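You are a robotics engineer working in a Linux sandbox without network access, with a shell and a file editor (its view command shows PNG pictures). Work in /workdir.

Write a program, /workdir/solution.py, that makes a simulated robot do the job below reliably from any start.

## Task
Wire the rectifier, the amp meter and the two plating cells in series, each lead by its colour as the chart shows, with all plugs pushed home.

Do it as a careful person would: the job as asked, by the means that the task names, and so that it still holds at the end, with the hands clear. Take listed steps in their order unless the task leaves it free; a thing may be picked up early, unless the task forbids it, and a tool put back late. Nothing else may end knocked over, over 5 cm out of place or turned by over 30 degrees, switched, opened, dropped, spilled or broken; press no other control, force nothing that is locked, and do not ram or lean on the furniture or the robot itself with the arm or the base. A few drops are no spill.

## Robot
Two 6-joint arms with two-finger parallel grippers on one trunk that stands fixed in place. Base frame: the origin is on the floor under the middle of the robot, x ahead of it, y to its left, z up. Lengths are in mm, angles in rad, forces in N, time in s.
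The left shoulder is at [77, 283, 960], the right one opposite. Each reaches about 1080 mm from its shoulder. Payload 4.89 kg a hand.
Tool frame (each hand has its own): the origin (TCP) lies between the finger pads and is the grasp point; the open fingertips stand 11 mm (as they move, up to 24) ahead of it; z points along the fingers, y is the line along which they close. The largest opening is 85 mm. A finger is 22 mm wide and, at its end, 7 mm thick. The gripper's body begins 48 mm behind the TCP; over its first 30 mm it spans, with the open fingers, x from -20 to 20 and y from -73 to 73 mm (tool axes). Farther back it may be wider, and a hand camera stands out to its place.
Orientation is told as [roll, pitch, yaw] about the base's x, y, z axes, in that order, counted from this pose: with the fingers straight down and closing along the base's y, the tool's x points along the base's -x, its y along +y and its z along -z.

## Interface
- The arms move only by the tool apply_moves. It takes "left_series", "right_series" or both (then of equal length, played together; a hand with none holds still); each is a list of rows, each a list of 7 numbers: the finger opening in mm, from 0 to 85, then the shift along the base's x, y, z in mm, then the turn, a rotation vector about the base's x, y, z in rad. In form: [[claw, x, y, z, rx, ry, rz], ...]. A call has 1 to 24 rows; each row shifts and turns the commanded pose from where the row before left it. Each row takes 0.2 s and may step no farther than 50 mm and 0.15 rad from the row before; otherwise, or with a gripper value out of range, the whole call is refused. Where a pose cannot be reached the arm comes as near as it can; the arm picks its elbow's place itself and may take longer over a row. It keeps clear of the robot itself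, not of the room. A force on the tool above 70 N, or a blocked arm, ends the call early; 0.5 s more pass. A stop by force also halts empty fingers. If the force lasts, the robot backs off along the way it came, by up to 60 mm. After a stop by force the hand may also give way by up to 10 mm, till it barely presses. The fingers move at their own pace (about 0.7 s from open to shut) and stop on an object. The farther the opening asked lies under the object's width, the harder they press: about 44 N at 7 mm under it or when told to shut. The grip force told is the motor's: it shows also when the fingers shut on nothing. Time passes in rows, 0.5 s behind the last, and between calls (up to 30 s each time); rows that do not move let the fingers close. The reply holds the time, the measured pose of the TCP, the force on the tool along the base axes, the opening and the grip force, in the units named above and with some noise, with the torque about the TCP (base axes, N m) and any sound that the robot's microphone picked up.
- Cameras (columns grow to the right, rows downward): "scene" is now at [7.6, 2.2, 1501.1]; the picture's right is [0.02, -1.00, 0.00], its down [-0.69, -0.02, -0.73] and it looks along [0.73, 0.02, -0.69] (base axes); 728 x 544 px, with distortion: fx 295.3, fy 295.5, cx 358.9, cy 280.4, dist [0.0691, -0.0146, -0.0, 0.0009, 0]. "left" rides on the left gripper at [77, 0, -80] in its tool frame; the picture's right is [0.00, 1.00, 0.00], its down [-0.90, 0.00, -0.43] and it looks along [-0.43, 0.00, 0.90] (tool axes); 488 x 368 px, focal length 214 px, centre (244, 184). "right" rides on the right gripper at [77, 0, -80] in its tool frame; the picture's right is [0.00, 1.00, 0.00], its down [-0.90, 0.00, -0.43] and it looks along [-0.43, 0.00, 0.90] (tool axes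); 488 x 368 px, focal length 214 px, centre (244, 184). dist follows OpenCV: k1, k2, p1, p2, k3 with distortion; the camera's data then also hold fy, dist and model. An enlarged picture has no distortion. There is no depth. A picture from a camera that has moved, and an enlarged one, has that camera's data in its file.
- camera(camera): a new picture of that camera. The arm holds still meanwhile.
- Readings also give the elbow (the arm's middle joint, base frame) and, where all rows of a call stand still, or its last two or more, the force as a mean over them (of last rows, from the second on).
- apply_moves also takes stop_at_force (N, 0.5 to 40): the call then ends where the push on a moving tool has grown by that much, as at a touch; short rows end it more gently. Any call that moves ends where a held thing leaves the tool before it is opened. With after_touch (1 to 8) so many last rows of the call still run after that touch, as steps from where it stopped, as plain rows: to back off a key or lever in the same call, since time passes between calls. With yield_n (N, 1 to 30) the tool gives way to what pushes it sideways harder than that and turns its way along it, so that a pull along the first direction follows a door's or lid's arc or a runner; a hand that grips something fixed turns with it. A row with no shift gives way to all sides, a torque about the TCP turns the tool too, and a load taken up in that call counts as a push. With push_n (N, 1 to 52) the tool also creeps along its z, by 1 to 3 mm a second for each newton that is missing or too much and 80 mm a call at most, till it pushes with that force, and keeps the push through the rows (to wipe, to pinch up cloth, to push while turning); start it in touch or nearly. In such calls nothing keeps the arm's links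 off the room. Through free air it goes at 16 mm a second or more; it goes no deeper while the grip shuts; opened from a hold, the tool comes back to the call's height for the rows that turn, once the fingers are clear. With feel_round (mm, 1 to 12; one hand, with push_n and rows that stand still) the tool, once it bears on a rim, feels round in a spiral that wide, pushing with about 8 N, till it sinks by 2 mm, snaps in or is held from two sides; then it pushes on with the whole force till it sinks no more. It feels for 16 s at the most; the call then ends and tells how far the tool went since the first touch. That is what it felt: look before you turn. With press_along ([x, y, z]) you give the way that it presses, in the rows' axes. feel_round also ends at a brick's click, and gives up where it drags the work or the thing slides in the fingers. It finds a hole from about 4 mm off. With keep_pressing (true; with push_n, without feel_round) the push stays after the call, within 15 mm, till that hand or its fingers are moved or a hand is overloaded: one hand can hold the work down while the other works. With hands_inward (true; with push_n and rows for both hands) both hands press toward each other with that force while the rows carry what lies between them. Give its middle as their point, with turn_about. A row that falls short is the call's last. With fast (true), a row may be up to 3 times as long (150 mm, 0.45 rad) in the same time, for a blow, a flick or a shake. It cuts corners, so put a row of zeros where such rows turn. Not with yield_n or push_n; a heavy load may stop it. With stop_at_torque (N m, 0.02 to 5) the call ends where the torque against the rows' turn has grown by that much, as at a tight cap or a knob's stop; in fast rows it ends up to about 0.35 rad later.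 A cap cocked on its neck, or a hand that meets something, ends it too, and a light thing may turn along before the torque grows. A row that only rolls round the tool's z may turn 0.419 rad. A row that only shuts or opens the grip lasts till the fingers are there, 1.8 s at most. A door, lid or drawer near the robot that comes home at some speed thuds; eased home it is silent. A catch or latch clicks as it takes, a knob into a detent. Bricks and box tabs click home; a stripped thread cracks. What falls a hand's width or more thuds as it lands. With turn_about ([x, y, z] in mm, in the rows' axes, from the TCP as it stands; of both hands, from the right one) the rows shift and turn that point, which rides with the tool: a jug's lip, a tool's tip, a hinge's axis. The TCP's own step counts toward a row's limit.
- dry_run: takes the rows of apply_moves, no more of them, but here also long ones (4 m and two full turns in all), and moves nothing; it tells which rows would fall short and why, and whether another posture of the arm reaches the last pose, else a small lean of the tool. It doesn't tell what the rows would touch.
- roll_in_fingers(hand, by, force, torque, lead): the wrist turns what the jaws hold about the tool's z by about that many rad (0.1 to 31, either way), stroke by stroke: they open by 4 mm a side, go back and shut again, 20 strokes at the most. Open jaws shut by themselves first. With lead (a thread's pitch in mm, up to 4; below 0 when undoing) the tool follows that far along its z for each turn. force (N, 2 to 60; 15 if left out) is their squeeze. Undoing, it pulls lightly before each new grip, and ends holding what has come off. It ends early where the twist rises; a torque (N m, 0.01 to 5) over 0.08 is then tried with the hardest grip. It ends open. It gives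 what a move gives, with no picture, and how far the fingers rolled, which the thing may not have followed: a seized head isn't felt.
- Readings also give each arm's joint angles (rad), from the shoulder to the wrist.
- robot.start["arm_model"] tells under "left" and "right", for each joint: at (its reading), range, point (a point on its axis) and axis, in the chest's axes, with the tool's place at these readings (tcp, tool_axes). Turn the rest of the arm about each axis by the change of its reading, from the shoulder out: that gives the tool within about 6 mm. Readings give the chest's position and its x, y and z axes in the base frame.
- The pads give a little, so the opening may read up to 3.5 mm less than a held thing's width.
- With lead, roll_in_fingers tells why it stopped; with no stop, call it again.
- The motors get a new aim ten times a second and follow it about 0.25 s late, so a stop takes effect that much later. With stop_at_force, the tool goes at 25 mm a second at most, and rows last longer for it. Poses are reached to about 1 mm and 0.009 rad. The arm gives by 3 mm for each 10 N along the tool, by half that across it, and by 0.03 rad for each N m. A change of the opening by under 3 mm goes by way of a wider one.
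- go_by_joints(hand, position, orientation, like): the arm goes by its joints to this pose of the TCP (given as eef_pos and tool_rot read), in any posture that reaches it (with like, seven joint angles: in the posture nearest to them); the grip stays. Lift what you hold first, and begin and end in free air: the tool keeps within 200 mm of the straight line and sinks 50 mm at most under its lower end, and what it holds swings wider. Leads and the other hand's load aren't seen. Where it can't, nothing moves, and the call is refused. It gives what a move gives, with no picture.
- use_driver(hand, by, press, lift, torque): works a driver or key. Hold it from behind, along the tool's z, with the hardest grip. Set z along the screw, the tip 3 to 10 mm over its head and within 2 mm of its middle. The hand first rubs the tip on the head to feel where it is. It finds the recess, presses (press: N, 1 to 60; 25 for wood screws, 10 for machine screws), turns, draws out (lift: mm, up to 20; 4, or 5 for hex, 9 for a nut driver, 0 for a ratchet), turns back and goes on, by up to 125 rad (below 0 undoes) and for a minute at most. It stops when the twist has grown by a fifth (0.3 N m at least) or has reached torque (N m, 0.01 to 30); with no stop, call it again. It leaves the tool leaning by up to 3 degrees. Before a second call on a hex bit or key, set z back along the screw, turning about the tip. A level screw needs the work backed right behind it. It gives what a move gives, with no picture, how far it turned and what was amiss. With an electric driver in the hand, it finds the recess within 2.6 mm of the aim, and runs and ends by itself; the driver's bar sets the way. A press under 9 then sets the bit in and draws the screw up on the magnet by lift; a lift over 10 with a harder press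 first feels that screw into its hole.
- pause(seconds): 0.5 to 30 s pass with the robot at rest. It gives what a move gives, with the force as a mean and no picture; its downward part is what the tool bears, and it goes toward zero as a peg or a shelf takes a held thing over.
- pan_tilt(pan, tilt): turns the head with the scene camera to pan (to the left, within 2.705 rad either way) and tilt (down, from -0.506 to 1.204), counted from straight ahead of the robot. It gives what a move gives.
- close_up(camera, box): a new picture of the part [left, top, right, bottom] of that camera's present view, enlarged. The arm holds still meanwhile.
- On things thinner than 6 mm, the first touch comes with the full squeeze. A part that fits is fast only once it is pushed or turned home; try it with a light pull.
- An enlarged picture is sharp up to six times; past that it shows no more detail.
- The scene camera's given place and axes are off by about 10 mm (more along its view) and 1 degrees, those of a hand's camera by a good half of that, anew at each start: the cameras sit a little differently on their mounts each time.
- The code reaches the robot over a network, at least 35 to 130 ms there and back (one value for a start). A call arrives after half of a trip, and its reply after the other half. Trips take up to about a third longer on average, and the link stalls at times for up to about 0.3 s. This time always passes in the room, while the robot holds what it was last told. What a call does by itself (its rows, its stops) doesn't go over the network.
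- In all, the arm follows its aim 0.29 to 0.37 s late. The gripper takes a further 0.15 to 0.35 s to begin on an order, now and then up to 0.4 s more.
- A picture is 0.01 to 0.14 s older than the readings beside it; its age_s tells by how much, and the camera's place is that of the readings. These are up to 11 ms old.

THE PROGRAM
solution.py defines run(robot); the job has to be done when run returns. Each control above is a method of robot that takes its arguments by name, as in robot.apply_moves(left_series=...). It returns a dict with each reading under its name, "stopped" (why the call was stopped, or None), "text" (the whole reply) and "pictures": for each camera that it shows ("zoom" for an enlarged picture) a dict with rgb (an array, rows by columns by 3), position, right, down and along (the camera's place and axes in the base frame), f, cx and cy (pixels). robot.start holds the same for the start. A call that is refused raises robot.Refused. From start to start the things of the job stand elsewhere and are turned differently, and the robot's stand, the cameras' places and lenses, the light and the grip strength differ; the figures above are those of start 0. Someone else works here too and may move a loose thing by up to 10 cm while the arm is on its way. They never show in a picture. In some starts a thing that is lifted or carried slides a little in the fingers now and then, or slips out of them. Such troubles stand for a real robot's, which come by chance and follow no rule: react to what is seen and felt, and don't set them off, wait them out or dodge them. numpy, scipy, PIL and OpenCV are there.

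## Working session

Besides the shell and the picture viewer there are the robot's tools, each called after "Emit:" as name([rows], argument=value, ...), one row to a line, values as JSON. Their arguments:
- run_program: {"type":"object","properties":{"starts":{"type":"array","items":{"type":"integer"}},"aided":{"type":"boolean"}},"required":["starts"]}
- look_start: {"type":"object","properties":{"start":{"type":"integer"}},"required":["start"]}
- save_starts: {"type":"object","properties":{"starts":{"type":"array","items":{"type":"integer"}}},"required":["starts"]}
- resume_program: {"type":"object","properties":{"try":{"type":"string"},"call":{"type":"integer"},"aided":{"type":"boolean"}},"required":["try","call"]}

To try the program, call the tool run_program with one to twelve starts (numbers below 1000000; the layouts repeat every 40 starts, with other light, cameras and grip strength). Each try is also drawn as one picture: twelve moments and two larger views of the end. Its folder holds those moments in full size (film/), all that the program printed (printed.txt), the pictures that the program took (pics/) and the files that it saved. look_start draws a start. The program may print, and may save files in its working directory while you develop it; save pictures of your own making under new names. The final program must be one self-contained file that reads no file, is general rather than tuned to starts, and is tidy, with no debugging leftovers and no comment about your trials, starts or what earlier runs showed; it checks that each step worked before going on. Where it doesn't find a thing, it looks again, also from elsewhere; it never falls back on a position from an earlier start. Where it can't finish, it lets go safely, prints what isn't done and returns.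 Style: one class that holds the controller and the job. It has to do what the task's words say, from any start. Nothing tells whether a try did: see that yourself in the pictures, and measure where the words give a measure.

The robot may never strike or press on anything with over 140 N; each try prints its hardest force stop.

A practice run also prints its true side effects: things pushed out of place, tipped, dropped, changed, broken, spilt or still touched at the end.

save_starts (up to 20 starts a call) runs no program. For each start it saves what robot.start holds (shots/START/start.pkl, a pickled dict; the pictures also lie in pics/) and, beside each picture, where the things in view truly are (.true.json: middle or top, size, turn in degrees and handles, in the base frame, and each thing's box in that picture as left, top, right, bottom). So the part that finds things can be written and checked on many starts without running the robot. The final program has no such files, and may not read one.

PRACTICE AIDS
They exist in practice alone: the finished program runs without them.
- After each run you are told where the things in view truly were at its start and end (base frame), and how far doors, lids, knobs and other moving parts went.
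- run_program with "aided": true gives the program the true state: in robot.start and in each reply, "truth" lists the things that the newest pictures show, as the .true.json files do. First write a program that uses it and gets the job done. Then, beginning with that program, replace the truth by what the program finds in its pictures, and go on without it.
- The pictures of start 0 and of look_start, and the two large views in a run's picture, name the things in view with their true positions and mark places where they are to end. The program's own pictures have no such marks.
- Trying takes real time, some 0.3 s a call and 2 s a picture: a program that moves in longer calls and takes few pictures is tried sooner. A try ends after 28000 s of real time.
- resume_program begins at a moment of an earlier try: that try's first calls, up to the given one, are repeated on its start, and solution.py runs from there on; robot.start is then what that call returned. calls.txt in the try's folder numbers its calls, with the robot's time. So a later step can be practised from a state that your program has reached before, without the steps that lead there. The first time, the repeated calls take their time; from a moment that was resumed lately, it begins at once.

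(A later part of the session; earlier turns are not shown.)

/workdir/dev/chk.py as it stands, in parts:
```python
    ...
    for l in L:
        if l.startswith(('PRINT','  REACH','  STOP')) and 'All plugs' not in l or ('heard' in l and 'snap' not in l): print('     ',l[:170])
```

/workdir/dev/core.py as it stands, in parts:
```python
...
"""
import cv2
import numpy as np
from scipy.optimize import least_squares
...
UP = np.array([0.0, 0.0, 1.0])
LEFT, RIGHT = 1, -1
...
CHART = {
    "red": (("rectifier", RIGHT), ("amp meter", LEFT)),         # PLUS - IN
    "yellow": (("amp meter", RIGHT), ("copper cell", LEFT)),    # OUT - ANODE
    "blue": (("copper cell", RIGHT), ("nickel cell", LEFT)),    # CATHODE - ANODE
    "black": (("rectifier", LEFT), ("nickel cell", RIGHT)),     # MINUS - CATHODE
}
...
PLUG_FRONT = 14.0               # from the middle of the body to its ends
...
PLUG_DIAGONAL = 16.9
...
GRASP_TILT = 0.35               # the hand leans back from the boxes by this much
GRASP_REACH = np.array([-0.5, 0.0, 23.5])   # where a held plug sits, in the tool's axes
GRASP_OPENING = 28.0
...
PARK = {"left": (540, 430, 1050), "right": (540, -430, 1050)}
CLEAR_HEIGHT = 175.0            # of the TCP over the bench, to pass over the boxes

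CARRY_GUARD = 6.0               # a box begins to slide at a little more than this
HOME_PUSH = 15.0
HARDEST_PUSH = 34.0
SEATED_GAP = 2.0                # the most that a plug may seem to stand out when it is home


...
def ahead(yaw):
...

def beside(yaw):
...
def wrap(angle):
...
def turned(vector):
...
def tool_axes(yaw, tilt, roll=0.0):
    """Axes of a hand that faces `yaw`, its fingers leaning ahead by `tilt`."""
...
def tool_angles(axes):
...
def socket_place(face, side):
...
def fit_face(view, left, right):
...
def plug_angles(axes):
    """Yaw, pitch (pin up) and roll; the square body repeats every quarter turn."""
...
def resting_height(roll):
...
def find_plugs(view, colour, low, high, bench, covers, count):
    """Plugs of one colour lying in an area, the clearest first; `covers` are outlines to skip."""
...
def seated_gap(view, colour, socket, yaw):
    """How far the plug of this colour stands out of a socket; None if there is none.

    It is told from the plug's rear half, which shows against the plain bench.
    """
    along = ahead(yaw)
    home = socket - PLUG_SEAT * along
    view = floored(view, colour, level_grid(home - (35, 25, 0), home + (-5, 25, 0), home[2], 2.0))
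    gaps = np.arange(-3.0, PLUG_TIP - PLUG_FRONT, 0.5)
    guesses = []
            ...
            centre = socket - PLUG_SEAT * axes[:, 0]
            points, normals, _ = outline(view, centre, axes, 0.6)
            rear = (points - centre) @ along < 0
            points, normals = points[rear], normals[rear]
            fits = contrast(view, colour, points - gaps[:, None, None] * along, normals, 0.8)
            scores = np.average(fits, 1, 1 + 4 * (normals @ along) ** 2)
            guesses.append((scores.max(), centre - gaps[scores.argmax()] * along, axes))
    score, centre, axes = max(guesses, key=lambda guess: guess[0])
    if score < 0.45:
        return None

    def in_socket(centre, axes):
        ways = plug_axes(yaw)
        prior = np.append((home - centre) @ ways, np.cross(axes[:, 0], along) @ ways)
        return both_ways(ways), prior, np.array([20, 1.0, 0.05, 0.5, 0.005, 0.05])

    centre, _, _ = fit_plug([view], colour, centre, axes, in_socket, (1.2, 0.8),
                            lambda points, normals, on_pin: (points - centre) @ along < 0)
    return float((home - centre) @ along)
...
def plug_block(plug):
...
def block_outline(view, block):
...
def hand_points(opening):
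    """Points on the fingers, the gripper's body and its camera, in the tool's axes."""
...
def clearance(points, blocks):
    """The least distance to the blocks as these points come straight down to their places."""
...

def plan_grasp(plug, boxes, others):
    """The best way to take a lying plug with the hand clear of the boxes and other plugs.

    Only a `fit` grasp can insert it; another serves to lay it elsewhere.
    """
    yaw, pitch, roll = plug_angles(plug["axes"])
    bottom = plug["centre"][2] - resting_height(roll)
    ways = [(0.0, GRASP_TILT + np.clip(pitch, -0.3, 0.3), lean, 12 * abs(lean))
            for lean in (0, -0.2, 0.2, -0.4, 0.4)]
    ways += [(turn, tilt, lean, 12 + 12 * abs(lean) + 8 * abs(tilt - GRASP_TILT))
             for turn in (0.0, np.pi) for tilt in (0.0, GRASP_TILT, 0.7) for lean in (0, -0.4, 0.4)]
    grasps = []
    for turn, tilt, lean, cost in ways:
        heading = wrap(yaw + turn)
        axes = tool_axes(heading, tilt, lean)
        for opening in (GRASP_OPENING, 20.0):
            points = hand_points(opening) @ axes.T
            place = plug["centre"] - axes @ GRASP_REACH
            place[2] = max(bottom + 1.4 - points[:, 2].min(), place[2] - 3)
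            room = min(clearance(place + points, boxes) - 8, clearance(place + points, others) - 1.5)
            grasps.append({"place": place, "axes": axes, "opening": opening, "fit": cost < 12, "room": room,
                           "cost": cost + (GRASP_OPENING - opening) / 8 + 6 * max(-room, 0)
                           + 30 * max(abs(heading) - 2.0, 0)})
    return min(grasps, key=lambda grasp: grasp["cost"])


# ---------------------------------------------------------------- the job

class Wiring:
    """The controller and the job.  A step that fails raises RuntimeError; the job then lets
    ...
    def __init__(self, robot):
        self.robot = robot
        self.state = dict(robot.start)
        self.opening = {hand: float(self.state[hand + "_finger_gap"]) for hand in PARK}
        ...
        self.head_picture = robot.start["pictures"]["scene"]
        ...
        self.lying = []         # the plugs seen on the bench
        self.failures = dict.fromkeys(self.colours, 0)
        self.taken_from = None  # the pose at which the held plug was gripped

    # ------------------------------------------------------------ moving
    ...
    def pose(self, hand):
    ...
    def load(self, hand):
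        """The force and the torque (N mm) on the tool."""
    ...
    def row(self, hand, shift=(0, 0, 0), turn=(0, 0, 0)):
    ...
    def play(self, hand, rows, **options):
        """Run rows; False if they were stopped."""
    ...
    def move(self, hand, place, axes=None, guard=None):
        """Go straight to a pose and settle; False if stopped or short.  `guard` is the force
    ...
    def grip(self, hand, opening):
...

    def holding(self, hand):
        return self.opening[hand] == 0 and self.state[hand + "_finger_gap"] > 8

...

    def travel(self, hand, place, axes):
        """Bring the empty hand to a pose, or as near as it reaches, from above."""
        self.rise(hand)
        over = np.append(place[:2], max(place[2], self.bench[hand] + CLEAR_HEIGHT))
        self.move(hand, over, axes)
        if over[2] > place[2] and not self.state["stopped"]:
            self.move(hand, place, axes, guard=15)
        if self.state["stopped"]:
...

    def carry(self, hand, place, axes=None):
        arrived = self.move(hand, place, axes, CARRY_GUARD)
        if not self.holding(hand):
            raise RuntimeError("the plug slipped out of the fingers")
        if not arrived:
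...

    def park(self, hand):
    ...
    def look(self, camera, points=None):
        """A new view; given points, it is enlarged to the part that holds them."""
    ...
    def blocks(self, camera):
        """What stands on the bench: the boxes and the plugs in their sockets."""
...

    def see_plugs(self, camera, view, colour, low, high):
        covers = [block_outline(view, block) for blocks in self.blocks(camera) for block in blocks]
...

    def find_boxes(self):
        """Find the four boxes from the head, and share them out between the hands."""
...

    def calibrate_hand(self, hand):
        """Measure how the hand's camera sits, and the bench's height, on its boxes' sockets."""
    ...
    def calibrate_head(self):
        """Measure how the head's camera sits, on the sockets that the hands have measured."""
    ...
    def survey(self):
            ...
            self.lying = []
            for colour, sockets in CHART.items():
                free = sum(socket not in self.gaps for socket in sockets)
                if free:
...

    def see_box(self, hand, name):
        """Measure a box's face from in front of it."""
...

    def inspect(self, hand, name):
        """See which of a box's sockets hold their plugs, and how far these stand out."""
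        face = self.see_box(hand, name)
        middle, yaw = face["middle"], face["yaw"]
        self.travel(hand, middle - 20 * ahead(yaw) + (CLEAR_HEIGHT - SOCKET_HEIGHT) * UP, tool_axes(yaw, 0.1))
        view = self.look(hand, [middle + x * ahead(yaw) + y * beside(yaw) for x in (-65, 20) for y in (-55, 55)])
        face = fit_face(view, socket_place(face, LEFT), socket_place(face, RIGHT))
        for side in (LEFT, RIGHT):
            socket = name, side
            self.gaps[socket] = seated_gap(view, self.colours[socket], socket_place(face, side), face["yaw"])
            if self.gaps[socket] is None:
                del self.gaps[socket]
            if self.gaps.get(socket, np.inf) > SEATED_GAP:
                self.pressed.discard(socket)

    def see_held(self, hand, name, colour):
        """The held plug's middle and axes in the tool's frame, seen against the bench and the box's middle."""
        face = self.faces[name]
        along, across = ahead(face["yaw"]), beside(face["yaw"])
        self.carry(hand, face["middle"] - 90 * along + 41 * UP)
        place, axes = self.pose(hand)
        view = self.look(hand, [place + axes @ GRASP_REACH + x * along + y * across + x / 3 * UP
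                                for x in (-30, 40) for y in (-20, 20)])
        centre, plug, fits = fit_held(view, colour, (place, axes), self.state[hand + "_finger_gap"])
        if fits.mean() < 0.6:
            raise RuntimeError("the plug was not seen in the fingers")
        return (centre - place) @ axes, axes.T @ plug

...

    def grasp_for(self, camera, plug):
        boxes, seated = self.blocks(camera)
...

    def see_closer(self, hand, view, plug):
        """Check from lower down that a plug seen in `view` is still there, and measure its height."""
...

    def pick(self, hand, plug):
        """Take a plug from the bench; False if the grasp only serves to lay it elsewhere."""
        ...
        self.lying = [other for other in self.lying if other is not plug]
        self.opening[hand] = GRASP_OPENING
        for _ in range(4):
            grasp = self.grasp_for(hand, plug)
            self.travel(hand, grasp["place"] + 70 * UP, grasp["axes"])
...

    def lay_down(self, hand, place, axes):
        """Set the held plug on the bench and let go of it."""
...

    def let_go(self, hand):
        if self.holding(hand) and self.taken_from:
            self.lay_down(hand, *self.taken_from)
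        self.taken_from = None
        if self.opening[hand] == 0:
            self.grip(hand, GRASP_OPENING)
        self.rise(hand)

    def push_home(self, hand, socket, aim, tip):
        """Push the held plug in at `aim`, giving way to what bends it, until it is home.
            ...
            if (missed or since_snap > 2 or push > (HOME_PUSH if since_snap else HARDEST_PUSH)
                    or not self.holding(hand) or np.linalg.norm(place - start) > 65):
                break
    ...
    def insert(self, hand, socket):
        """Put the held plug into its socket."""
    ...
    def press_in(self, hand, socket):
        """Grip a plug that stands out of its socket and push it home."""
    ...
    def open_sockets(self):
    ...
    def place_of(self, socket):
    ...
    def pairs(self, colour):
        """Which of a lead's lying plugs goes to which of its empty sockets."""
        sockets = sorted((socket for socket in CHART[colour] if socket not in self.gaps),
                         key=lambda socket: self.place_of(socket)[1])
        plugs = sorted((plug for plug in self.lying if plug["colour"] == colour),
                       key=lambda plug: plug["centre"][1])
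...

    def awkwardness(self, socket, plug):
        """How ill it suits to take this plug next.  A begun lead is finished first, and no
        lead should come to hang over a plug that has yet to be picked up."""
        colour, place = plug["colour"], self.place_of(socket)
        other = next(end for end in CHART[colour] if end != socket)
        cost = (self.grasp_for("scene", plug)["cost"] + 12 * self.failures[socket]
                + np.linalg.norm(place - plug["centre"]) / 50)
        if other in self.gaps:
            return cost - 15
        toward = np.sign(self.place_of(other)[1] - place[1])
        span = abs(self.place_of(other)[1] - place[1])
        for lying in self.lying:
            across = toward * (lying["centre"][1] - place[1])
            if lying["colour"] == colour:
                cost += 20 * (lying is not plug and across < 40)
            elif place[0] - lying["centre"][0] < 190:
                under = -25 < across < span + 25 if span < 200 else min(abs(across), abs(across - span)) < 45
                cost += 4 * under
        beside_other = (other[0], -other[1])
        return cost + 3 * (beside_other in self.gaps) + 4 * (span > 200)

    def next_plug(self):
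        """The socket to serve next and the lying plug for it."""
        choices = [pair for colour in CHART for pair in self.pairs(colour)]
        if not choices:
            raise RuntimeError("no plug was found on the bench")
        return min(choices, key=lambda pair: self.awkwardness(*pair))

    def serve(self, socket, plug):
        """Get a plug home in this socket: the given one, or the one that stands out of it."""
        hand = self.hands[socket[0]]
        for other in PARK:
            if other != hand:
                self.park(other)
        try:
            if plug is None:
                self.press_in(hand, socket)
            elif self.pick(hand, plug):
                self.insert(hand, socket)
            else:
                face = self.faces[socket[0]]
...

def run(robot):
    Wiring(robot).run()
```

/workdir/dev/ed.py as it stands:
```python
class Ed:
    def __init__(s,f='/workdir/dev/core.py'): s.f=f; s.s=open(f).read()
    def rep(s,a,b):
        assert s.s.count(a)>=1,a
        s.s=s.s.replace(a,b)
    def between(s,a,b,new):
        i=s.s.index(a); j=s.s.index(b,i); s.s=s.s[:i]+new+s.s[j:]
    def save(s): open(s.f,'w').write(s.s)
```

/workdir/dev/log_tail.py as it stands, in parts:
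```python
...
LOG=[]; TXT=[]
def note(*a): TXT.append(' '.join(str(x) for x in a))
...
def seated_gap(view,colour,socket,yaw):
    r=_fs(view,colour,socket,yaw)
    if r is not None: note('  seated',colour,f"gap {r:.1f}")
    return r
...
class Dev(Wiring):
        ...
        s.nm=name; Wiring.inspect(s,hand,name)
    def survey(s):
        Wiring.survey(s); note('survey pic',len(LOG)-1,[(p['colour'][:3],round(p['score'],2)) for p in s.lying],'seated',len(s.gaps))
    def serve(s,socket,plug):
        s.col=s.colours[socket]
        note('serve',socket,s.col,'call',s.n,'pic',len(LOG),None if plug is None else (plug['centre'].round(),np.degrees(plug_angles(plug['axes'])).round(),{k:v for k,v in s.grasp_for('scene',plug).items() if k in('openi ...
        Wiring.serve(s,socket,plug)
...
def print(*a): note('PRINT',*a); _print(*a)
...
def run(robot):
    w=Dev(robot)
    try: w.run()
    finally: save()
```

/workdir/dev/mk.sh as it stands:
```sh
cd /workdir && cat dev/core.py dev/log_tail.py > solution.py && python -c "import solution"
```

```bash
cd /workdir/dev; cat > e1.py <<'E'
from ed import Ed
e=Ed()
e.rep('import cv2\n','from collections import Counter\n\nimport cv2\n')
e.rep('''CLEAR_HEIGHT = 175.0            # of the TCP over the bench, to pass over the boxes

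CARRY_GUARD = 6.0               # a box begins to slide at a little more than this
''','''CLEAR_HEIGHT = 175.0            # of the TCP over the bench, to pass over the boxes
TAUT_HEIGHT = 290.0             # a lead that hangs on a finger is taut before the TCP is this high
WIDEST_YAW = 2.0                # of the hand, either way

CARRY_GUARD = 6.0               # a box begins to slide at a little more than this
SNAG_GUARD = 3.0
''')
e.between('def plan_grasp(','# ---------------------------------------------------------------- the job','''def hanging_course(face, side, other):
    """Points under a lead that hangs from this socket, as far as it bends round toward `other`."""
    socket, back = socket_place(face, side), -ahead(face["yaw"])
    span = (other - socket) @ beside(face["yaw"])
    inward, radius = np.sign(span) * beside(face["yaw"]), min(abs(span) / 2, 110)
    return np.array([socket + far * back for far in np.arange(25, 95, 7)]
                    + [socket + 95 * back + radius * (np.sin(angle) * back + (1 - np.cos(angle)) * inward)
                       for angle in np.linspace(0, np.pi / 2, 14)])


def distance_to(points, place):
    """The level distance to the nearest of the points."""
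    return min((np.linalg.norm((point - place)[:2]) for point in points), default=np.inf)


def nearness(points, place):
    """From 0 to 1: how much something at these points would be in the way of fingers at `place`."""
    return np.clip((48 - distance_to(points, place)) / 26, 0, 1)


def plan_grasp(plug, boxes, others, tried):
    """The best way to take a lying plug with the hand clear of the boxes and other plugs;
    `tried` counts the ways that have failed.

    Only a `fit` grasp can insert the plug; another serves to lay it elsewhere.
    """
    yaw, pitch, roll = plug_angles(plug["axes"])
    bottom = plug["centre"][2] - resting_height(roll)
    ways = [(True, skew, GRASP_TILT + np.clip(pitch, -0.3, 0.3), back, 12 * abs(skew) + back / 2)
            for skew in (0, -0.3, 0.3) for back in (0, 6)]
    ways += [(False, turn + skew, tilt, back, 14 + 6 * abs(skew) + 8 * abs(tilt - GRASP_TILT) + back / 9)
             for turn in (0, np.pi) for tilt in (0, GRASP_TILT, 0.7)
             for skew, back in ((0, 0), (0, 27), (-0.6, 27), (0.6, 27))]
    grasps = []
    for way, (fit, turn, tilt, back, cost) in enumerate(ways):
        heading = wrap(yaw + turn)
        axes = tool_axes(heading, tilt)
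        for opening in (GRASP_OPENING, 20.0) if abs(np.sin(turn)) < 0.1 else (GRASP_OPENING,):
            points = hand_points(opening) @ axes.T
            place = plug["centre"] - back * ahead(yaw) - axes @ GRASP_REACH
            place[2] = max(bottom + 1.4 - points[:, 2].min(), place[2] - 3)
            box_room, plug_room = clearance(place + points, boxes) - 8, clearance(place + points, others) - 1
            grasps.append({"place": place, "axes": axes, "opening": opening, "fit": fit, "way": way,
                           "width": 10 if back < PLUG_FRONT else 2.5, "room": box_room,
                           "cost": cost + (GRASP_OPENING - opening) / 8 + 12 * tried[way]
                           + 6 * max(-box_room, 0) + 4 * max(-plug_room, 0)
                           + 30 * max(abs(heading) - WIDEST_YAW, 0)})
    return min(grasps, key=lambda grasp: grasp["cost"])


def way_in(grasp, hanging, blocks, toward):
    """How far aside of a grasp the shut fingers can come down past the hanging leads."""
    fingers = grasp["place"] + 14 * UP + hand_points(0) @ grasp["axes"].T
    toward = toward / np.linalg.norm(toward)
    return max((far * ahead(angle) for far in (0, 10, 20, 30, 40) for angle in np.arange(12) * np.pi / 6),
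               key=lambda aside: min(distance_to(hanging, grasp["place"] + aside), 30)
               - 0.25 * np.linalg.norm(aside) + 0.15 * aside @ toward
               + 4 * min(clearance(fingers + aside, blocks) - 6, 0))


''')
e.rep('''        self.failures = dict.fromkeys(self.colours, 0)
        self.taken_from = None  # the pose at which the held plug was gripped
''','''        self.refuted = []       # where the head saw a plug, but a hand found none
        self.failures = Counter()                               # by socket
        self.tried = {socket: Counter() for socket in self.colours}     # the grasps that failed
        self.among_leads = set()    # the hands that have been down, and may have caught a lead
        self.lay_at = None      # the tool's pose for setting down the held plug
''')
e.between('    def holding(self','    def travel(','''    def holding(self, hand, width=2.5):
        return self.opening[hand] == 0 and self.state[hand + "_finger_gap"] > width

    def over_bench(self, hand, place, height):
        return np.append(place[:2], self.bench[hand] + height)

    def withdraw(self, hand):
        """Take the empty hand up out of the leads.  Opened wide, it sheds one that it has caught."""
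        here = self.pose(hand)[0]
        for back, left in ((0, 0), (0, 0), (40, -40), (40, 40), (90, -70), (90, 70)):
            spot = here + (-back, left, 0)
            self.move(hand, self.over_bench(hand, spot, 140), guard=CARRY_GUARD - 1)
            self.grip(hand, 85)
            if self.move(hand, self.over_bench(hand, spot, TAUT_HEIGHT), guard=SNAG_GUARD):
                self.among_leads.discard(hand)
                return
        raise RuntimeError("something holds the %s hand down" % hand)

    def rise(self, hand):
        """Take the hand up till it is clear of the boxes and the leads."""
        here = self.pose(hand)[0]
        if hand in self.among_leads:
            self.withdraw(hand)
        elif here[2] < self.bench[hand] + CLEAR_HEIGHT - 10:
            self.move(hand, self.over_bench(hand, here, CLEAR_HEIGHT))

''')
e.between('    def see_plugs(self','    def find_boxes(','''    def course(self, socket):
        other = next(end for end in CHART[self.colours[socket]] if end != socket)
        return hanging_course(self.faces[socket[0]], socket[1], self.place_of(other))

    def hanging(self, but):
        """Points under the leads that hang from their sockets, but for one colour."""
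        return [point for socket in self.gaps if self.colours[socket] != but for point in self.course(socket)]

    def see_plugs(self, camera, view, colour, low, high):
        boxes, seated = self.blocks(camera)
        boxes = [(middle, axes, half + (2, 12, 0)) for middle, axes, half in boxes]
        covers = [block_outline(view, block) for block in boxes + seated]
        return find_plugs(view, colour, low, high, self.bench[camera], covers, 8)

    def unplugged(self, colour):
        return [socket for socket in CHART[colour] if socket not in self.gaps]

''')
e.between('''            for colour, sockets in CHART.items():
                free =''','    def see_box(','''            for colour in filter(self.unplugged, CHART):
                self.lying += [plug for plug in self.see_plugs("scene", view, colour, low, high)
                               if plug["score"] > (0.7 if distance_to(self.refuted, plug["centre"]) > 15 else 0.8)
                               ][:len(self.unplugged(colour))]
            if len(self.lying) + len(self.gaps) == len(self.colours):
                return

    def search(self):
        """Look for a missing plug with the hands: in its socket, then all over the bench before the boxes."""
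        for name in {name for name, _ in self.open_sockets()}:
            self.inspect(self.take_turn(name), name)
        names = sorted(self.faces, key=lambda name: all((name, side) in self.gaps for side in (LEFT, RIGHT)))
        for back, yaw, least in ((110, 0, 0.65), (100, 0.7, 0.55), (100, -0.7, 0.55), (240, 0, 0.55)):
            for name in names:
                if self.lying or len(self.gaps) == len(self.colours):
                    return
                hand = self.take_turn(name)
                place = self.over_bench(hand, self.faces[name]["middle"] - back * ahead(0), CLEAR_HEIGHT)
                self.travel(hand, place, tool_axes(yaw, 0))
                view = self.look(hand)
                for colour in filter(self.unplugged, CHART):
                    self.lying += [plug for plug in self.see_plugs(hand, view, colour, place - 170, place + 170)[:1]
                                   if plug["score"] > least]

''')
e.between('    def inspect(self','    def see_held(','''    def inspect(self, hand, name):
        """See which of a box's sockets hold their plugs, and how far these stand out.
        A plug that should be there but is not seen home is looked at from either side too."""
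        face = self.see_box(hand, name)
        middle, yaw = face["middle"], face["yaw"]
        sockets = [(name, side) for side in (LEFT, RIGHT)]
        expected = [socket for socket in sockets if socket in self.gaps or socket in self.pressed]
        gaps = dict.fromkeys(sockets, np.inf)
        for back, left in ((20, 0), (20, 60), (20, -60), (70, 0)):
            place = middle - back * ahead(yaw) + left * beside(yaw)
            self.travel(hand, self.over_bench(hand, place, CLEAR_HEIGHT), tool_axes(yaw, 0.1))
            view = self.look(hand, [middle + x * ahead(yaw) + y * beside(yaw) for x in (-65, 20) for y in (-55, 55)])
            seen = fit_face(view, socket_place(face, LEFT), socket_place(face, RIGHT))
            seen = seen if seen["quality"] > 0.6 else face
            for socket in sockets:
                gap = seated_gap(view, self.colours[socket], socket_place(seen, socket[1]), seen["yaw"])
                gaps[socket] = min(gaps[socket], gap)
            if all(gaps[socket] <= SEATED_GAP for socket in expected):
                break
        for socket, gap in gaps.items():
            self.gaps.pop(socket, None)
            if gap < np.inf:
                self.gaps[socket] = gap
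            if gap > SEATED_GAP:
                self.pressed.discard(socket)

''')
e.rep('"""How far the plug of this colour stands out of a socket; None if there is none.','"""How far the plug of this colour stands out of a socket; infinite if there is none.')
e.rep('''    if score < 0.45:
        return None
''','''    if score < 0.45:
        return np.inf
''')
e.between('    def grasp_for(self','    def see_closer(','''    def grasp_for(self, camera, socket, plug):
        boxes, seated = self.blocks(camera)
        others = [plug_block(other) for other in self.lying
                  if np.linalg.norm(other["centre"] - plug["centre"]) > 10]
        return plan_grasp(plug, boxes + seated, others, self.tried[socket])

    def hover(self, hand, socket, plug):
        """Bring the open hand over a plug and measure it from there.  Gives the view and the plug."""
        colour = plug["colour"]
        self.rise(hand)
        self.opening[hand] = GRASP_OPENING
        for _ in range(4):
            grasp = self.grasp_for(hand, socket, plug)
            if grasp["room"] < -6:
                self.refuted.append(plug["centre"])
                raise RuntimeError("no room for the hand at the %s plug" % colour)
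            self.travel(hand, grasp["place"] + 70 * UP, grasp["axes"])
            view = self.look(hand)
            near = [seen for seen in self.see_plugs(hand, view, colour, plug["centre"] - 70, plug["centre"] + 70)
                    if seen["score"] > 0.53]
            if not near:
                self.refuted.append(plug["centre"])
                raise RuntimeError("the %s plug is not where it was seen" % colour)
            last, plug = plug, max(near, key=lambda seen: seen["score"]
                                   - np.linalg.norm(seen["centre"] - plug["centre"]) / 150)
            if np.linalg.norm(plug["centre"] - last["centre"]) < 12 and plug["axes"][:, 0] @ last["axes"][:, 0] > 0.8:
                break
        return view, plug

''')
e.between('    def pick(self','    def lay_down(','''    def reach_in(self, hand, socket, grasp):
        """Bring the open fingers down to just over a grasp.  Near a hanging lead they come shut and
        from the side, so that it does not get between them.  Gives the way back out."""
        hanging, aside = self.hanging(self.colours[socket]), np.zeros(3)
        self.among_leads.add(hand)
        if distance_to(hanging, grasp["place"]) > 40:
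            self.opening[hand] = grasp["opening"]
            heights = [25 * UP]
        else:
            aside = way_in(grasp, hanging, sum(self.blocks(hand), []), self.place_of(socket) - grasp["place"])
            self.grip(hand, 0)
            heights = [aside + 65 * UP, aside + 14 * UP, 14 * UP]
        if not all(self.move(hand, grasp["place"] + height, grasp["axes"], CARRY_GUARD) for height in heights):
            raise RuntimeError("the fingers met something over the plug")
        if self.opening[hand] == 0:
            self.grip(hand, grasp["opening"])
        return aside

    def pick(self, hand, socket, plug):
        """Take a plug from the bench; False if the grasp only serves to lay it elsewhere."""
        self.lying = [other for other in self.lying if other is not plug]
        view, plug = self.hover(hand, socket, plug)
        grasp = self.grasp_for(hand, socket, plug)
        try:
            aside = self.reach_in(hand, socket, grasp)
            plug = self.see_closer(hand, view, plug)
            grasp = self.grasp_for(hand, socket, plug)
        finally:
            self.tried[socket][grasp["way"]] += 1
        self.opening[hand] = grasp["opening"]
        self.move(hand, grasp["place"] + 14 * UP, grasp["axes"], 8)
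        self.move(hand, grasp["place"], guard=6)
        if self.state["stopped"] or self.load(hand)[0, 2] > 2.5:
            if self.pose(hand)[0][2] > grasp["place"][2] + 6:
                raise RuntimeError("a finger came down on something beside the plug")
            self.play(hand, [self.row(hand, (0.8 + 0.4 * max(self.load(hand)[0, 2], 0)) * UP), self.row(hand)])
        self.grip(hand, 0)
        if not grasp["width"] < self.state[hand + "_finger_gap"] < PLUG_DIAGONAL + 0.6:
            raise RuntimeError("the fingers did not close on the plug alone")
        place, axes = self.pose(hand)
        self.lay_at = place + aside, axes
        if aside.any():
            self.carry(hand, place + aside + 3 * UP)
        self.carry(hand, place + aside + 40 * UP)
        self.tried[socket].clear()
        if not grasp["fit"]:
            self.lay_at = self.better_place(socket, plug, place, axes)
        return grasp["fit"]

    def better_place(self, socket, plug, place, axes):
        """The tool's pose that lays a plug, gripped at `place` and `axes`, in the clear before its socket."""
        yaw = self.faces[socket[0]]["yaw"]
        things = self.hanging(plug["colour"]) + [other["centre"] for other in self.lying]
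        spot = min((self.place_of(socket) - back * ahead(yaw) + left * beside(yaw)
                    for back in (110, 90, 135, 160) for left in (0, -15, 15, -30, 30)),
                   key=lambda spot: nearness(things, spot))
        heading = tool_angles(axes)[0]
        turn = turned(UP * np.clip(wrap(yaw - plug_angles(plug["axes"])[0]),
                                   -WIDEST_YAW - heading, WIDEST_YAW - heading))
        return np.append(spot[:2], plug["centre"][2]) + turn @ (place - plug["centre"]), turn @ axes

''')
e.between('    def let_go(self','    def push_home(','''    def let_go(self, hand):
        if self.holding(hand) and self.lay_at:
            self.lay_down(hand, *self.lay_at)
        self.lay_at = None
        if self.holding(hand):
            self.grip(hand, max(GRASP_OPENING, self.state[hand + "_finger_gap"] + 10))
        self.rise(hand)

''')
e.rep('self.taken_from = None\n                return','self.lay_at = None\n                return')
e.rep('or not self.holding(hand) or np.linalg','or not self.holding(hand, 8) or np.linalg')
e.rep('''        self.opening[hand] = GRASP_OPENING
        self.travel(hand, place + 25 * UP, axes)
''','''        self.rise(hand)
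        self.opening[hand] = GRASP_OPENING
        self.travel(hand, place + 25 * UP, axes)
        self.among_leads.add(hand)
''')
e.rep('''        if not self.holding(hand):
            raise RuntimeError("the fingers did not close on the plug")''','''        if not self.holding(hand, 8):
            raise RuntimeError("the fingers did not close on the plug")''')
e.rep('''        sockets = sorted((socket for socket in CHART[colour] if socket not in self.gaps),
                         key=lambda socket: self.place_of(socket)[1])
''','''        sockets = sorted(self.unplugged(colour), key=lambda socket: self.place_of(socket)[1])
''')
e.between('    def awkwardness(self','def run(robot)','''    def awkwardness(self, socket, plug):
        """How ill it suits to take this plug next.  A begun short lead is finished first, no lead should
        come to hang over a plug that has yet to be picked up, and a free end needs room to swing out."""
        colour, place = plug["colour"], self.place_of(socket)
        other = next(end for end in CHART[colour] if end != socket)
        across = self.place_of(other) - place
        short = np.linalg.norm(across) < 200
        others = [lying["centre"] for lying in self.lying if lying["colour"] != colour]
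        course = np.vstack([self.course(end) for end in ((socket, other) if short else (socket,))])
        cost = (self.grasp_for("scene", socket, plug)["cost"] + 12 * self.failures[socket]
                + np.linalg.norm(place - plug["centre"]) / 50)
        if short and other in self.gaps:
            return cost - 40
        cost += 20 * sum(nearness(course, centre) for centre in others)
        for free in self.lying:
            if short and free["colour"] == colour and free is not plug:
                toward = np.sign(across[1])
                aside = toward * (free["centre"][1] - place[1])
                swung = np.array([free["centre"][0] + 15, place[1] + toward * np.clip(65 + aside / 2, 70, 160), 0])
                cost += (20 * (aside < 30) + 12 * nearness(self.hanging(colour), swung)
                         + 8 * nearness(others, swung) + 6 * (place[0] - swung[0] < 60))
        return cost + 3 * (not short)

    def next_plug(self):
        """The socket to serve next and the lying plug for it."""
        return min((pair for colour in CHART for pair in self.pairs(colour)),
                   key=lambda pair: self.awkwardness(*pair))

    def take_turn(self, name):
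        """The hand that serves this box, with the other one out of its way."""
        hand = self.hands[name]
        self.park("left" if hand == "right" else "right")
        return hand

    def serve(self, socket, plug):
        """Get a plug home in this socket: the given one, or the one that stands out of it."""
        hand = self.take_turn(socket[0])
        try:
            if plug is None:
                self.press_in(hand, socket)
            elif self.pick(hand, socket, plug):
                self.insert(hand, socket)
        except RuntimeError as trouble:
            print("%s lead at the %s: %s" % (self.colours[socket], socket[0], trouble))
        self.let_go(hand)
        self.inspect(hand, socket[0])
        self.failures[socket] += socket in self.open_sockets()

    def go_on(self):
        """Do the next piece of work."""
        standing_out = [socket for socket in self.open_sockets() if socket in self.gaps]
        if standing_out:
            self.serve(min(standing_out, key=self.failures.__getitem__), None)
            return
        self.survey()
        if not self.lying:
            self.search()
        if self.lying:
            self.serve(*self.next_plug())
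        elif len(self.gaps) < len(self.colours):
            self.misses += 1

    def wire(self):
        """Do the job; True once all plugs have been felt and seen to be home."""
        for hand in PARK:
            self.park(hand)
        self.find_boxes()
        for hand in PARK:
            self.calibrate_hand(hand)
            self.park(hand)
        self.calibrate_head()
        for _ in range(30):
            try:
                if self.open_sockets():
                    self.go_on()
                if not self.open_sockets():
                    for name in self.hands:
                        self.inspect(self.take_turn(name), name)
                    if not self.open_sockets():
                        return True
            except RuntimeError as trouble:
                print(trouble)
            if self.misses > 2:
                raise RuntimeError("a plug is nowhere to be seen")
        return False

    def run(self):
        done = False
        try:
            done = self.wire()
        except (RuntimeError, self.robot.Refused) as trouble:
            print("Stopped:", trouble)
        for hand in PARK:
            try:
                self.let_go(hand)
                self.park(hand)
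            except (RuntimeError, self.robot.Refused) as trouble:
                print("Not done: the %s hand is not clear (%s)." % (hand, trouble))
        for name, side in self.open_sockets():
            print("Not done: the %s plug is not home in the %s." % (self.colours[name, side], name))
        if done:
            print("All plugs are home.")
        elif not self.open_sockets():
            print("Not done: the plugs could not all be checked at the end.")


''')
e.rep('''        self.failures = Counter()  ''','''        self.misses = 0         # searches that found no plug
        self.failures = Counter()  ''')
e.save()
e=Ed('/workdir/dev/log_tail.py')
e.rep("if r is not None: note(","if r<99: note(")
e.rep("s.grasp_for('scene',plug).items() if k in('opening','fit','room','cost')}))","s.grasp_for('scene',socket,plug).items() if k in('opening','fit','way','cost')},round(s.awkwardness(socket,plug))))")
e.rep("    def survey(s):","""    def reach_in(s,hand,socket,grasp):
        note('  reach way',grasp['way'],'open',grasp['opening'],'hanging',round(min(distance_to(s.hanging(s.colours[socket]),grasp['place']),999)))
        r=Wiring.reach_in(s,hand,socket,grasp)
        if s.opening[hand] and distance_to(s.hanging(s.colours[socket]),grasp['place'])<=40: note('  UNDER aside',r.round(),'call',s.n,'pic',len(LOG))
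        return r
    def search(s):
        note('PRINT search'); Wiring.search(s)
    def survey(s):""")
e.rep("def run(robot):","WORST=False\ndef run(robot):")
e.rep("    w=Dev(robot)\n","""    w=Dev(robot)
    if WORST:
        def aw(socket,plug):
            colour=plug['colour']; other=next(end for end in CHART[colour] if end!=socket)
            short=colour!='black'; others=[l['centre'] for l in w.lying if l['colour']!=colour]
            course=np.vstack([w.course(end) for end in ((socket,other) if short else (socket,))])
            return Wiring.awkwardness(w,socket,plug)-(0 if short and other in w.gaps else 38*sum(nearness(course,c) for c in others))-(60 if short and other in w.gaps else 0)
        w.awkwardness=aw
""")
e.save()
E
python e1.py; sed -i "s/if l.startswith(('PRINT',/if l.startswith(('PRINT','  UNDER',/" chk.py; sh mk.sh; cd ..; sed -i 's/^WORST=False/WORST=True/' solution.py; python -m pyflakes dev/core.py 2>&1 | head
```

```text
python3.13: No module named pyflakes
```

Emit:
run_program(starts=[47,51,58,43,52,41], aided=true)

```text
start 47: the program ran to its end; ended at 912 s after 546 calls; force stops 0; side effects: none; picture: runs/015_start47/film.png
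truly, at the start (base frame, mm): red lead middle [673.0, 214.0, 743.0]; red plug middle [731.0, 298.0, 746.0], turned -63.0 degrees; red plug middle [774.0, 213.0, 746.0], turned -63.0 degrees; yellow lead middle [710.0, 29.0, 743.0]; yellow plug middle [796.0, 83.0, 746.0], turned -86.0 degrees; yellow plug middle [802.0, -13.0, 746.0], turned -86.0 degrees; blue lead middle [715.0, -127.0, 744.0]; blue plug middle [798.0, -70.0, 746.0], turned -83.0 degrees; blue plug middle [809.0, -165.0, 746.0], turned -83.0 degrees; black lead middle [638.0, 172.0, 742.0]; black plug middle [791.0, 469.0, 746.0], turned -91.0 degrees; black plug middle [777.0, -131.0, 746.0], turned -91.0 degrees; rectifier middle [933.0, 313.0, 799.0], turned -88.0 degrees; amp meter middle [914.0, 144.0, 794.0], turned -90.0 degrees
truly, at the end (base frame, mm): red lead middle [782.0, 229.0, 772.0]; red plug middle [872.0, 280.0, 785.0], turned -89.0 degrees; red plug middle [868.0, 176.0, 785.0], turned -90.0 degrees; yellow lead middle [782.0, 64.0, 773.0]; yellow plug middle [867.0, 113.0, 785.0], turned -92.0 degrees; yellow plug middle [873.0, 19.0, 785.0], turned -90.0 degrees; blue lead middle [783.0, -91.0, 773.0]; blue plug middle [873.0, -45.0, 785.0], turned -90.0 degrees; blue plug middle [870.0, -140.0, 785.0], turned -89.0 degrees; black lead middle [700.0, 83.0, 752.0]; black plug middle [870.0, 343.0, 785.0], turned -88.0 degrees; black plug middle [871.0, -204.0, 785.0], turned -90.0 degrees
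black lead at the nickel cell: no room for the hand at the black plug
black lead at the nickel cell: the black plug is not where it was seen
black lead at the nickel cell: the black plug is not where it was seen
All plugs are home.

start 51: the program ran to its end; ended at 855 s after 532 calls; force stops 0; side effects: none; picture: runs/015_start51/film.png
truly, at the start (base frame, mm): red lead middle [624.0, 128.0, 743.0]; red plug middle [721.0, 157.0, 746.0], turned -101.0 degrees; red plug middle [702.0, 64.0, 746.0], turned -101.0 degrees; yellow lead middle [611.0, 10.0, 743.0]; yellow plug middle [713.0, 9.0, 746.0], turned -119.0 degrees; yellow plug middle [667.0, -75.0, 746.0], turned -119.0 degrees; blue lead middle [631.0, -260.0, 743.0]; blue plug middle [724.0, -220.0, 746.0], turned -94.0 degrees; blue plug middle [716.0, -315.0, 746.0], turned -95.0 degrees; black lead middle [560.0, 3.0, 735.0]; black plug middle [641.0, 327.0, 746.0], turned -79.0 degrees; black plug middle [764.0, -260.0, 746.0], turned -78.0 degrees
truly, at the end (base frame, mm): red lead middle [728.0, 80.0, 774.0]; red plug middle [821.0, 137.0, 785.0], turned -88.0 degrees; red plug middle [810.0, 31.0, 785.0], turned -80.0 degrees; yellow lead middle [730.0, -86.0, 774.0]; yellow plug middle [820.0, -32.0, 785.0], turned -81.0 degrees; yellow plug middle [818.0, -127.0, 785.0], turned -87.0 degrees; blue lead middle [725.0, -230.0, 773.0]; blue plug middle [821.0, -191.0, 785.0], turned -87.0 degrees; blue plug middle [807.0, -279.0, 785.0], turned -93.0 degrees; black lead middle [637.0, -58.0, 752.0]; black plug middle [819.0, 201.0, 785.0], turned -88.0 degrees; black plug middle [803.0, -342.0, 785.0], turned -94.0 degrees; nickel cell middle [867.0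, -314.0, 801.0], turned -93.0 degrees
All plugs are home.

start 58: the program ran to its end; ended at 890 s after 495 calls; force stops 0; side effects: none; picture: runs/015_start58/film.png
truly, at the start (base frame, mm): red lead middle [687.0, 193.0, 745.0]; red plug middle [786.0, 216.0, 746.0], turned -105.0 degrees; red plug middle [761.0, 124.0, 746.0], turned -105.0 degrees; yellow lead middle [696.0, -68.0, 744.0]; yellow plug middle [744.0, 22.0, 746.0], turned -55.0 degrees; yellow plug middle [797.0, -57.0, 746.0], turned -57.0 degrees; blue lead middle [654.0, -191.0, 744.0]; blue plug middle [755.0, -185.0, 746.0], turned -114.0 degrees; blue plug middle [716.0, -272.0, 746.0], turned -113.0 degrees; black lead middle [717.0, 62.0, 743.0]; black plug middle [905.0, 338.0, 746.0], turned -98.0 degrees; black plug middle [817.0, -256.0, 746.0], turned -99.0 degrees
truly, at the end (base frame, mm): red lead middle [782.0, 133.0, 774.0]; red plug middle [866.0, 190.0, 785.0], turned -91.0 degrees; red plug middle [873.0, 77.0, 785.0], turned -90.0 degrees; yellow lead middle [781.0, -40.0, 765.0]; yellow plug middle [873.0, 13.0, 785.0], turned -90.0 degrees; yellow plug middle [860.0, -84.0, 785.0], turned -85.0 degrees; blue lead middle [781.0, -198.0, 770.0]; blue plug middle [865.0, -147.0, 785.0], turned -85.0 degrees; blue plug middle [871.0, -250.0, 785.0], turned -90.0 degrees; black lead middle [739.0, 15.0, 754.0]; black plug middle [868.0, 254.0, 785.0], turned -92.0 degrees; black plug middle [871.0, -314.0, 785.0], turned -90.0 degrees
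black lead at the nickel cell: the black plug is not where it was seen
black lead at the nickel cell: the black plug is not where it was seen
All plugs are home.

start 43: the program ran to its end; ended at 860 s after 544 calls; force stops 0; side effects: none; picture: runs/015_start43/film.png
truly, at the start (base frame, mm): red lead middle [569.0, 115.0, 743.0]; red plug middle [666.0, 144.0, 746.0], turned -101.0 degrees; red plug middle [648.0, 51.0, 746.0], turned -101.0 degrees; yellow lead middle [586.0, -109.0, 743.0]; yellow plug middle [648.0, -34.0, 746.0], turned -72.0 degrees; yellow plug middle [693.0, -125.0, 746.0], turned -73.0 degrees; blue lead middle [567.0, -101.0, 746.0]; blue plug middle [669.0, -76.0, 746.0], turned -100.0 degrees; blue plug middle [640.0, -165.0, 746.0], turned -102.0 degrees; black lead middle [465.0, -60.0, 642.0]; black plug middle [559.0, 223.0, 747.0], turned -63.0 degrees; black plug middle [574.0, -333.0, 747.0], turned -113.0 degrees; nickel cell middle [807.0, -339.0, 801.0], turned -94.0 degrees; rectifier middle [816.0, 173.0, 799.0], turned -85.0 degrees; copper cell middle [825.0, -164.0, 801.0], turned -91.0 degrees; amp meter middle [832.0, 6.0, 794.0], turned -88.0 degrees
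truly, at the end (base frame, mm): red lead middle [677.0, 79.0, 774.0]; red plug middle [757.0, 136.0, 785.0], turned -85.0 degrees; red plug middle [772.0, 38.0, 785.0], turned -89.0 degrees; yellow lead middle [686.0, -83.0, 769.0]; yellow plug middle [773.0, -26.0, 785.0], turned -89.0 degrees; yellow plug middle [771.0, -128.0, 785.0], turned -92.0 degrees; blue lead middle [681.0, -238.0, 773.0]; blue plug middle [769.0, -192.0, 785.0], turned -94.0 degrees; blue plug middle [769.0, -298.0, 785.0], turned -99.0 degrees; black lead middle [582.0, -97.0, 755.0]; black plug middle [751.0, 199.0, 785.0], turned -84.0 degrees; black plug middle [758.0, -361.0, 785.0], turned -123.0 degrees; nickel cell middle [825.0, -340.0, 801.0], turned -100.0 degrees; carbon pad middle [790.0, 595.0, 744.0], turned -90.0 degrees
All plugs are home.

start 52: the program ran to its end; ended at 938 s after 546 calls; force stops 0; side effects: none; picture: runs/015_start52/film.png
truly, at the start (base frame, mm): red lead middle [681.0, 47.0, 743.0]; red plug middle [739.0, 130.0, 746.0], turned -63.0 degrees; red plug middle [782.0, 46.0, 746.0], turned -63.0 degrees; yellow lead middle [617.0, -126.0, 746.0]; yellow plug middle [673.0, -41.0, 746.0], turned -61.0 degrees; yellow plug middle [718.0, -125.0, 746.0], turned -62.0 degrees; blue lead middle [716.0, -237.0, 743.0]; blue plug middle [817.0, -237.0, 746.0], turned -118.0 degrees; blue plug middle [773.0, -321.0, 746.0], turned -118.0 degrees; black lead middle [628.0, -99.0, 742.0]; black plug middle [750.0, 212.0, 746.0], turned -85.0 degrees; black plug middle [798.0, -386.0, 746.0], turned -85.0 degrees
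truly, at the end (base frame, mm): red lead middle [768.0, 21.0, 772.0]; red plug middle [852.0, 87.0, 785.0], turned -85.0 degrees; red plug middle [857.0, -27.0, 785.0], turned -78.0 degrees; yellow lead middle [783.0, -142.0, 773.0]; yellow plug middle [869.0, -89.0, 785.0], turned -80.0 degrees; yellow plug middle [873.0, -180.0, 785.0], turned -89.0 degrees; blue lead middle [786.0, -295.0, 772.0]; blue plug middle [873.0, -244.0, 785.0], turned -90.0 degrees; blue plug middle [873.0, -348.0, 785.0], turned -90.0 degrees; black lead middle [691.0, -126.0, 753.0]; black plug middle [846.0, 151.0, 785.0], turned -85.0 degrees; black plug middle [873.0, -412.0, 785.0], turned -90.0 degrees
All plugs are home.

start 41: the program ran to its end; ended at 1018 s after 613 calls; force stops 0; side effects: none; picture: runs/015_start41/film.png
truly, at the start (base frame, mm): red lead middle [731.0, 200.0, 743.0]; red plug middle [812.0, 259.0, 746.0], turned -84.0 degrees; red plug middle [827.0, 165.0, 746.0], turned -82.0 degrees; yellow lead middle [620.0, -38.0, 746.0]; yellow plug middle [712.0, 7.0, 746.0], turned -92.0 degrees; yellow plug middle [707.0, -89.0, 746.0], turned -92.0 degrees; blue lead middle [673.0, -258.0, 743.0]; blue plug middle [747.0, -188.0, 746.0], turned -74.0 degrees; blue plug middle [772.0, -280.0, 746.0], turned -74.0 degrees; black lead middle [643.0, -87.0, 743.0]; black plug middle [803.0, 206.0, 746.0], turned -91.0 degrees; black plug middle [774.0, -393.0, 746.0], turned -93.0 degrees; rectifier middle [928.0, 165.0, 799.0], turned -86.0 degrees
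truly, at the end (base frame, mm): red lead middle [777.0, 66.0, 774.0]; red plug middle [868.0, 129.0, 785.0], turned -85.0 degrees; red plug middle [860.0, 16.0, 785.0], turned -81.0 degrees; yellow lead middle [839.0, -116.0, 772.0]; yellow plug middle [870.0, -47.0, 785.0], turned -81.0 degrees; yellow plug middle [872.0, -122.0, 785.0], turned -93.0 degrees; blue lead middle [780.0, -220.0, 772.0]; blue plug middle [868.0, -186.0, 785.0], turned -93.0 degrees; blue plug middle [858.0, -283.0, 785.0], turned -95.0 degrees; black lead middle [686.0, -79.0, 752.0]; black plug middle [864.0, 193.0, 785.0], turned -87.0 degrees; black plug middle [854.0, -346.0, 785.0], turned -95.0 degrees
yellow lead at the copper cell: the plug or its lead was held back
yellow lead at the copper cell: the plug or its lead was held back
yellow lead at the copper cell: a finger came down on something beside the plug
All plugs are home.
```

```bash
cd /workdir
python dev/chk.py runs/015_* | cut -c1-200
```

```text
015_start41 serves 12 held 8 maxpush 17.3 offs 0.7,-0.4 -0.2,0.4 0.1,0.8 -0.7,-0.8 0.0,-0.7 0.1,0.1 -0.3,-0.1 -0.2,-0.4
        UNDER aside [0. 0. 0.] call 261 pic 43
        STOP call 266 ['play', 'move', 'carry', 'pick', 'serve'] stopped in row 2 (right hand): the force on the tool changed by as much as was asked; the 
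      PRINT yellow lead at the copper cell: the plug or its lead was held back
        STOP call 269 ['play', 'move', 'lay_down', 'let_go', 'serve'] stopped in row 3 (right hand): the force on the tool changed by as much as was asked; the 
        UNDER aside [0. 0. 0.] call 292 pic 48
        STOP call 298 ['play', 'move', 'carry', 'see_box', 'insert'] stopped in row 2 (right hand): the force on the tool changed by as much as was asked; the 
      PRINT yellow lead at the copper cell: the plug or its lead was held back
        STOP call 325 ['play', 'move', 'pick', 'serve', 'serve'] stopped in row 2 (right hand): the force on the tool changed by as much as was asked; the 
      PRINT yellow lead at the copper cell: a finger came down on something beside the plug
        REACH 354 ['move', 'withdraw', 'rise'] row 3 (row 3: joint 3 at its end (1 is at the shoulder); short by 37.0 mm and 0.0 rad)
        REACH 355 ['move', 'withdraw', 'rise'] row 1 (row 1: joint 3 at its end (1 is at the shoulder); short by 24.0 mm and 0.0 rad)
        REACH 359 ['move', 'withdraw', 'rise'] row 3 (row 3: joint 3 at its end (1 is at the shoulder); short by 18.0 mm and 0.0 rad)
        REACH 360 ['move', 'withdraw', 'rise'] row 1 (row 1: joint 3 at its end (1 is at the shoulder); short by 21.0 mm and 0.0 rad)
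        UNDER aside [ 5. -9.  0.] call 485 pic 77
015_start43 serves 8 held 10 maxpush 20.2 offs -0.5,-1.6 -0.3,0.5 -0.2,0.3 -0.5,0.4 -0.4,0.4 -0.2,0.8 -0.3,-1.1 -0.3,0.7
        UNDER aside [ -0. -40.   0.] call 470 pic 68
015_start47 serves 11 held 8 maxpush 19.2 offs 0.6,0.8 0.4,0.7 0.2,0.4 0.5,0.4 -0.3,-0.5 0.4,0.0 0.3,0.5 0.4,0.4
        UNDER aside [0. 0. 0.] call 178 pic 38
        UNDER aside [20.  0.  0.] call 280 pic 54
      PRINT search
      PRINT black lead at the nickel cell: no room for the hand at the black plug
      PRINT search
      PRINT black lead at the nickel cell: the black plug is not where it was seen
      PRINT search
      PRINT black lead at the nickel cell: the black plug is not where it was seen
      PRINT search
        UNDER aside [ 20. -35.   0.] call 481 pic 110
015_start51 serves 8 held 10 maxpush 18.3 offs 0.2,0.3 -0.0,0.3 -0.4,0.2 -0.2,0.1 -0.0,-0.7 0.1,-0.1 -0.0,2.2 0.1,0.4
        UNDER aside [ 10. -17.   0.] call 253 pic 46
        UNDER aside [0. 0. 0.] call 377 pic 60
015_start52 serves 9 held 8 maxpush 18.3 offs -0.3,-0.4 -0.2,-0.6 0.0,0.2 -0.1,0.1 -0.5,-0.2 0.1,-0.6 -0.3,-0.1 -0.4,-0.1
        call 150 heard: thud
        UNDER aside [ 26. -15.   0.] call 230 pic 41
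        REACH 443 ['move', 'withdraw', 'rise'] row 4 (row 4: joint 3 at its end (1 is at the shoulder); short by 25.0 mm and 0.0 rad)
        REACH 444 ['move', 'withdraw', 'rise'] row 1 (row 1: joint 3 at its end (1 is at the shoulder); short by 13.0 mm and 0.0 rad)
        REACH 448 ['move', 'withdraw', 'rise'] row 4 (row 4: joint 3 at its end (1 is at the shoulder); short by 8.0 mm and 0.0 rad)
        REACH 449 ['move', 'withdraw', 'rise'] row 1 (row 1: joint 3 at its end (1 is at the shoulder); short by 6.0 mm and 0.0 rad)
        REACH 459 ['move', 'travel', 'inspect'] row 3 (row 3: joint 3 at its end (1 is at the shoulder); short by 4.0 mm and 0.017 rad)
        REACH 460 ['move', 'travel', 'inspect'] row 1 (row 1: joint 3 at its end (1 is at the shoulder); short by 4.0 mm and 0.017 rad)
        UNDER aside [0. 0. 0.] call 473 pic 69
        REACH 530 ['move', 'travel', 'inspect'] row 2 (row 2: the arm is stretched; short by 3.0 mm and 0.017 rad)
        REACH 531 ['move', 'travel', 'inspect'] row 1 (row 1: joint 3 at its end (1 is at the shoulder); short by 4.0 mm and 0.017 rad)
015_start58 serves 11 held 8 maxpush 18.0 offs 0.1,0.2 0.2,0.4 0.3,0.0 0.2,-0.2 0.1,-0.1 -0.2,0.2 0.1,0.4 -0.3,0.4
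      PRINT black lead at the nickel cell: the black plug is not where it was seen
      PRINT black lead at the nickel cell: the black plug is not where it was seen
      PRINT search
        UNDER aside [ 15. -26.   0.] call 431 pic 88
```

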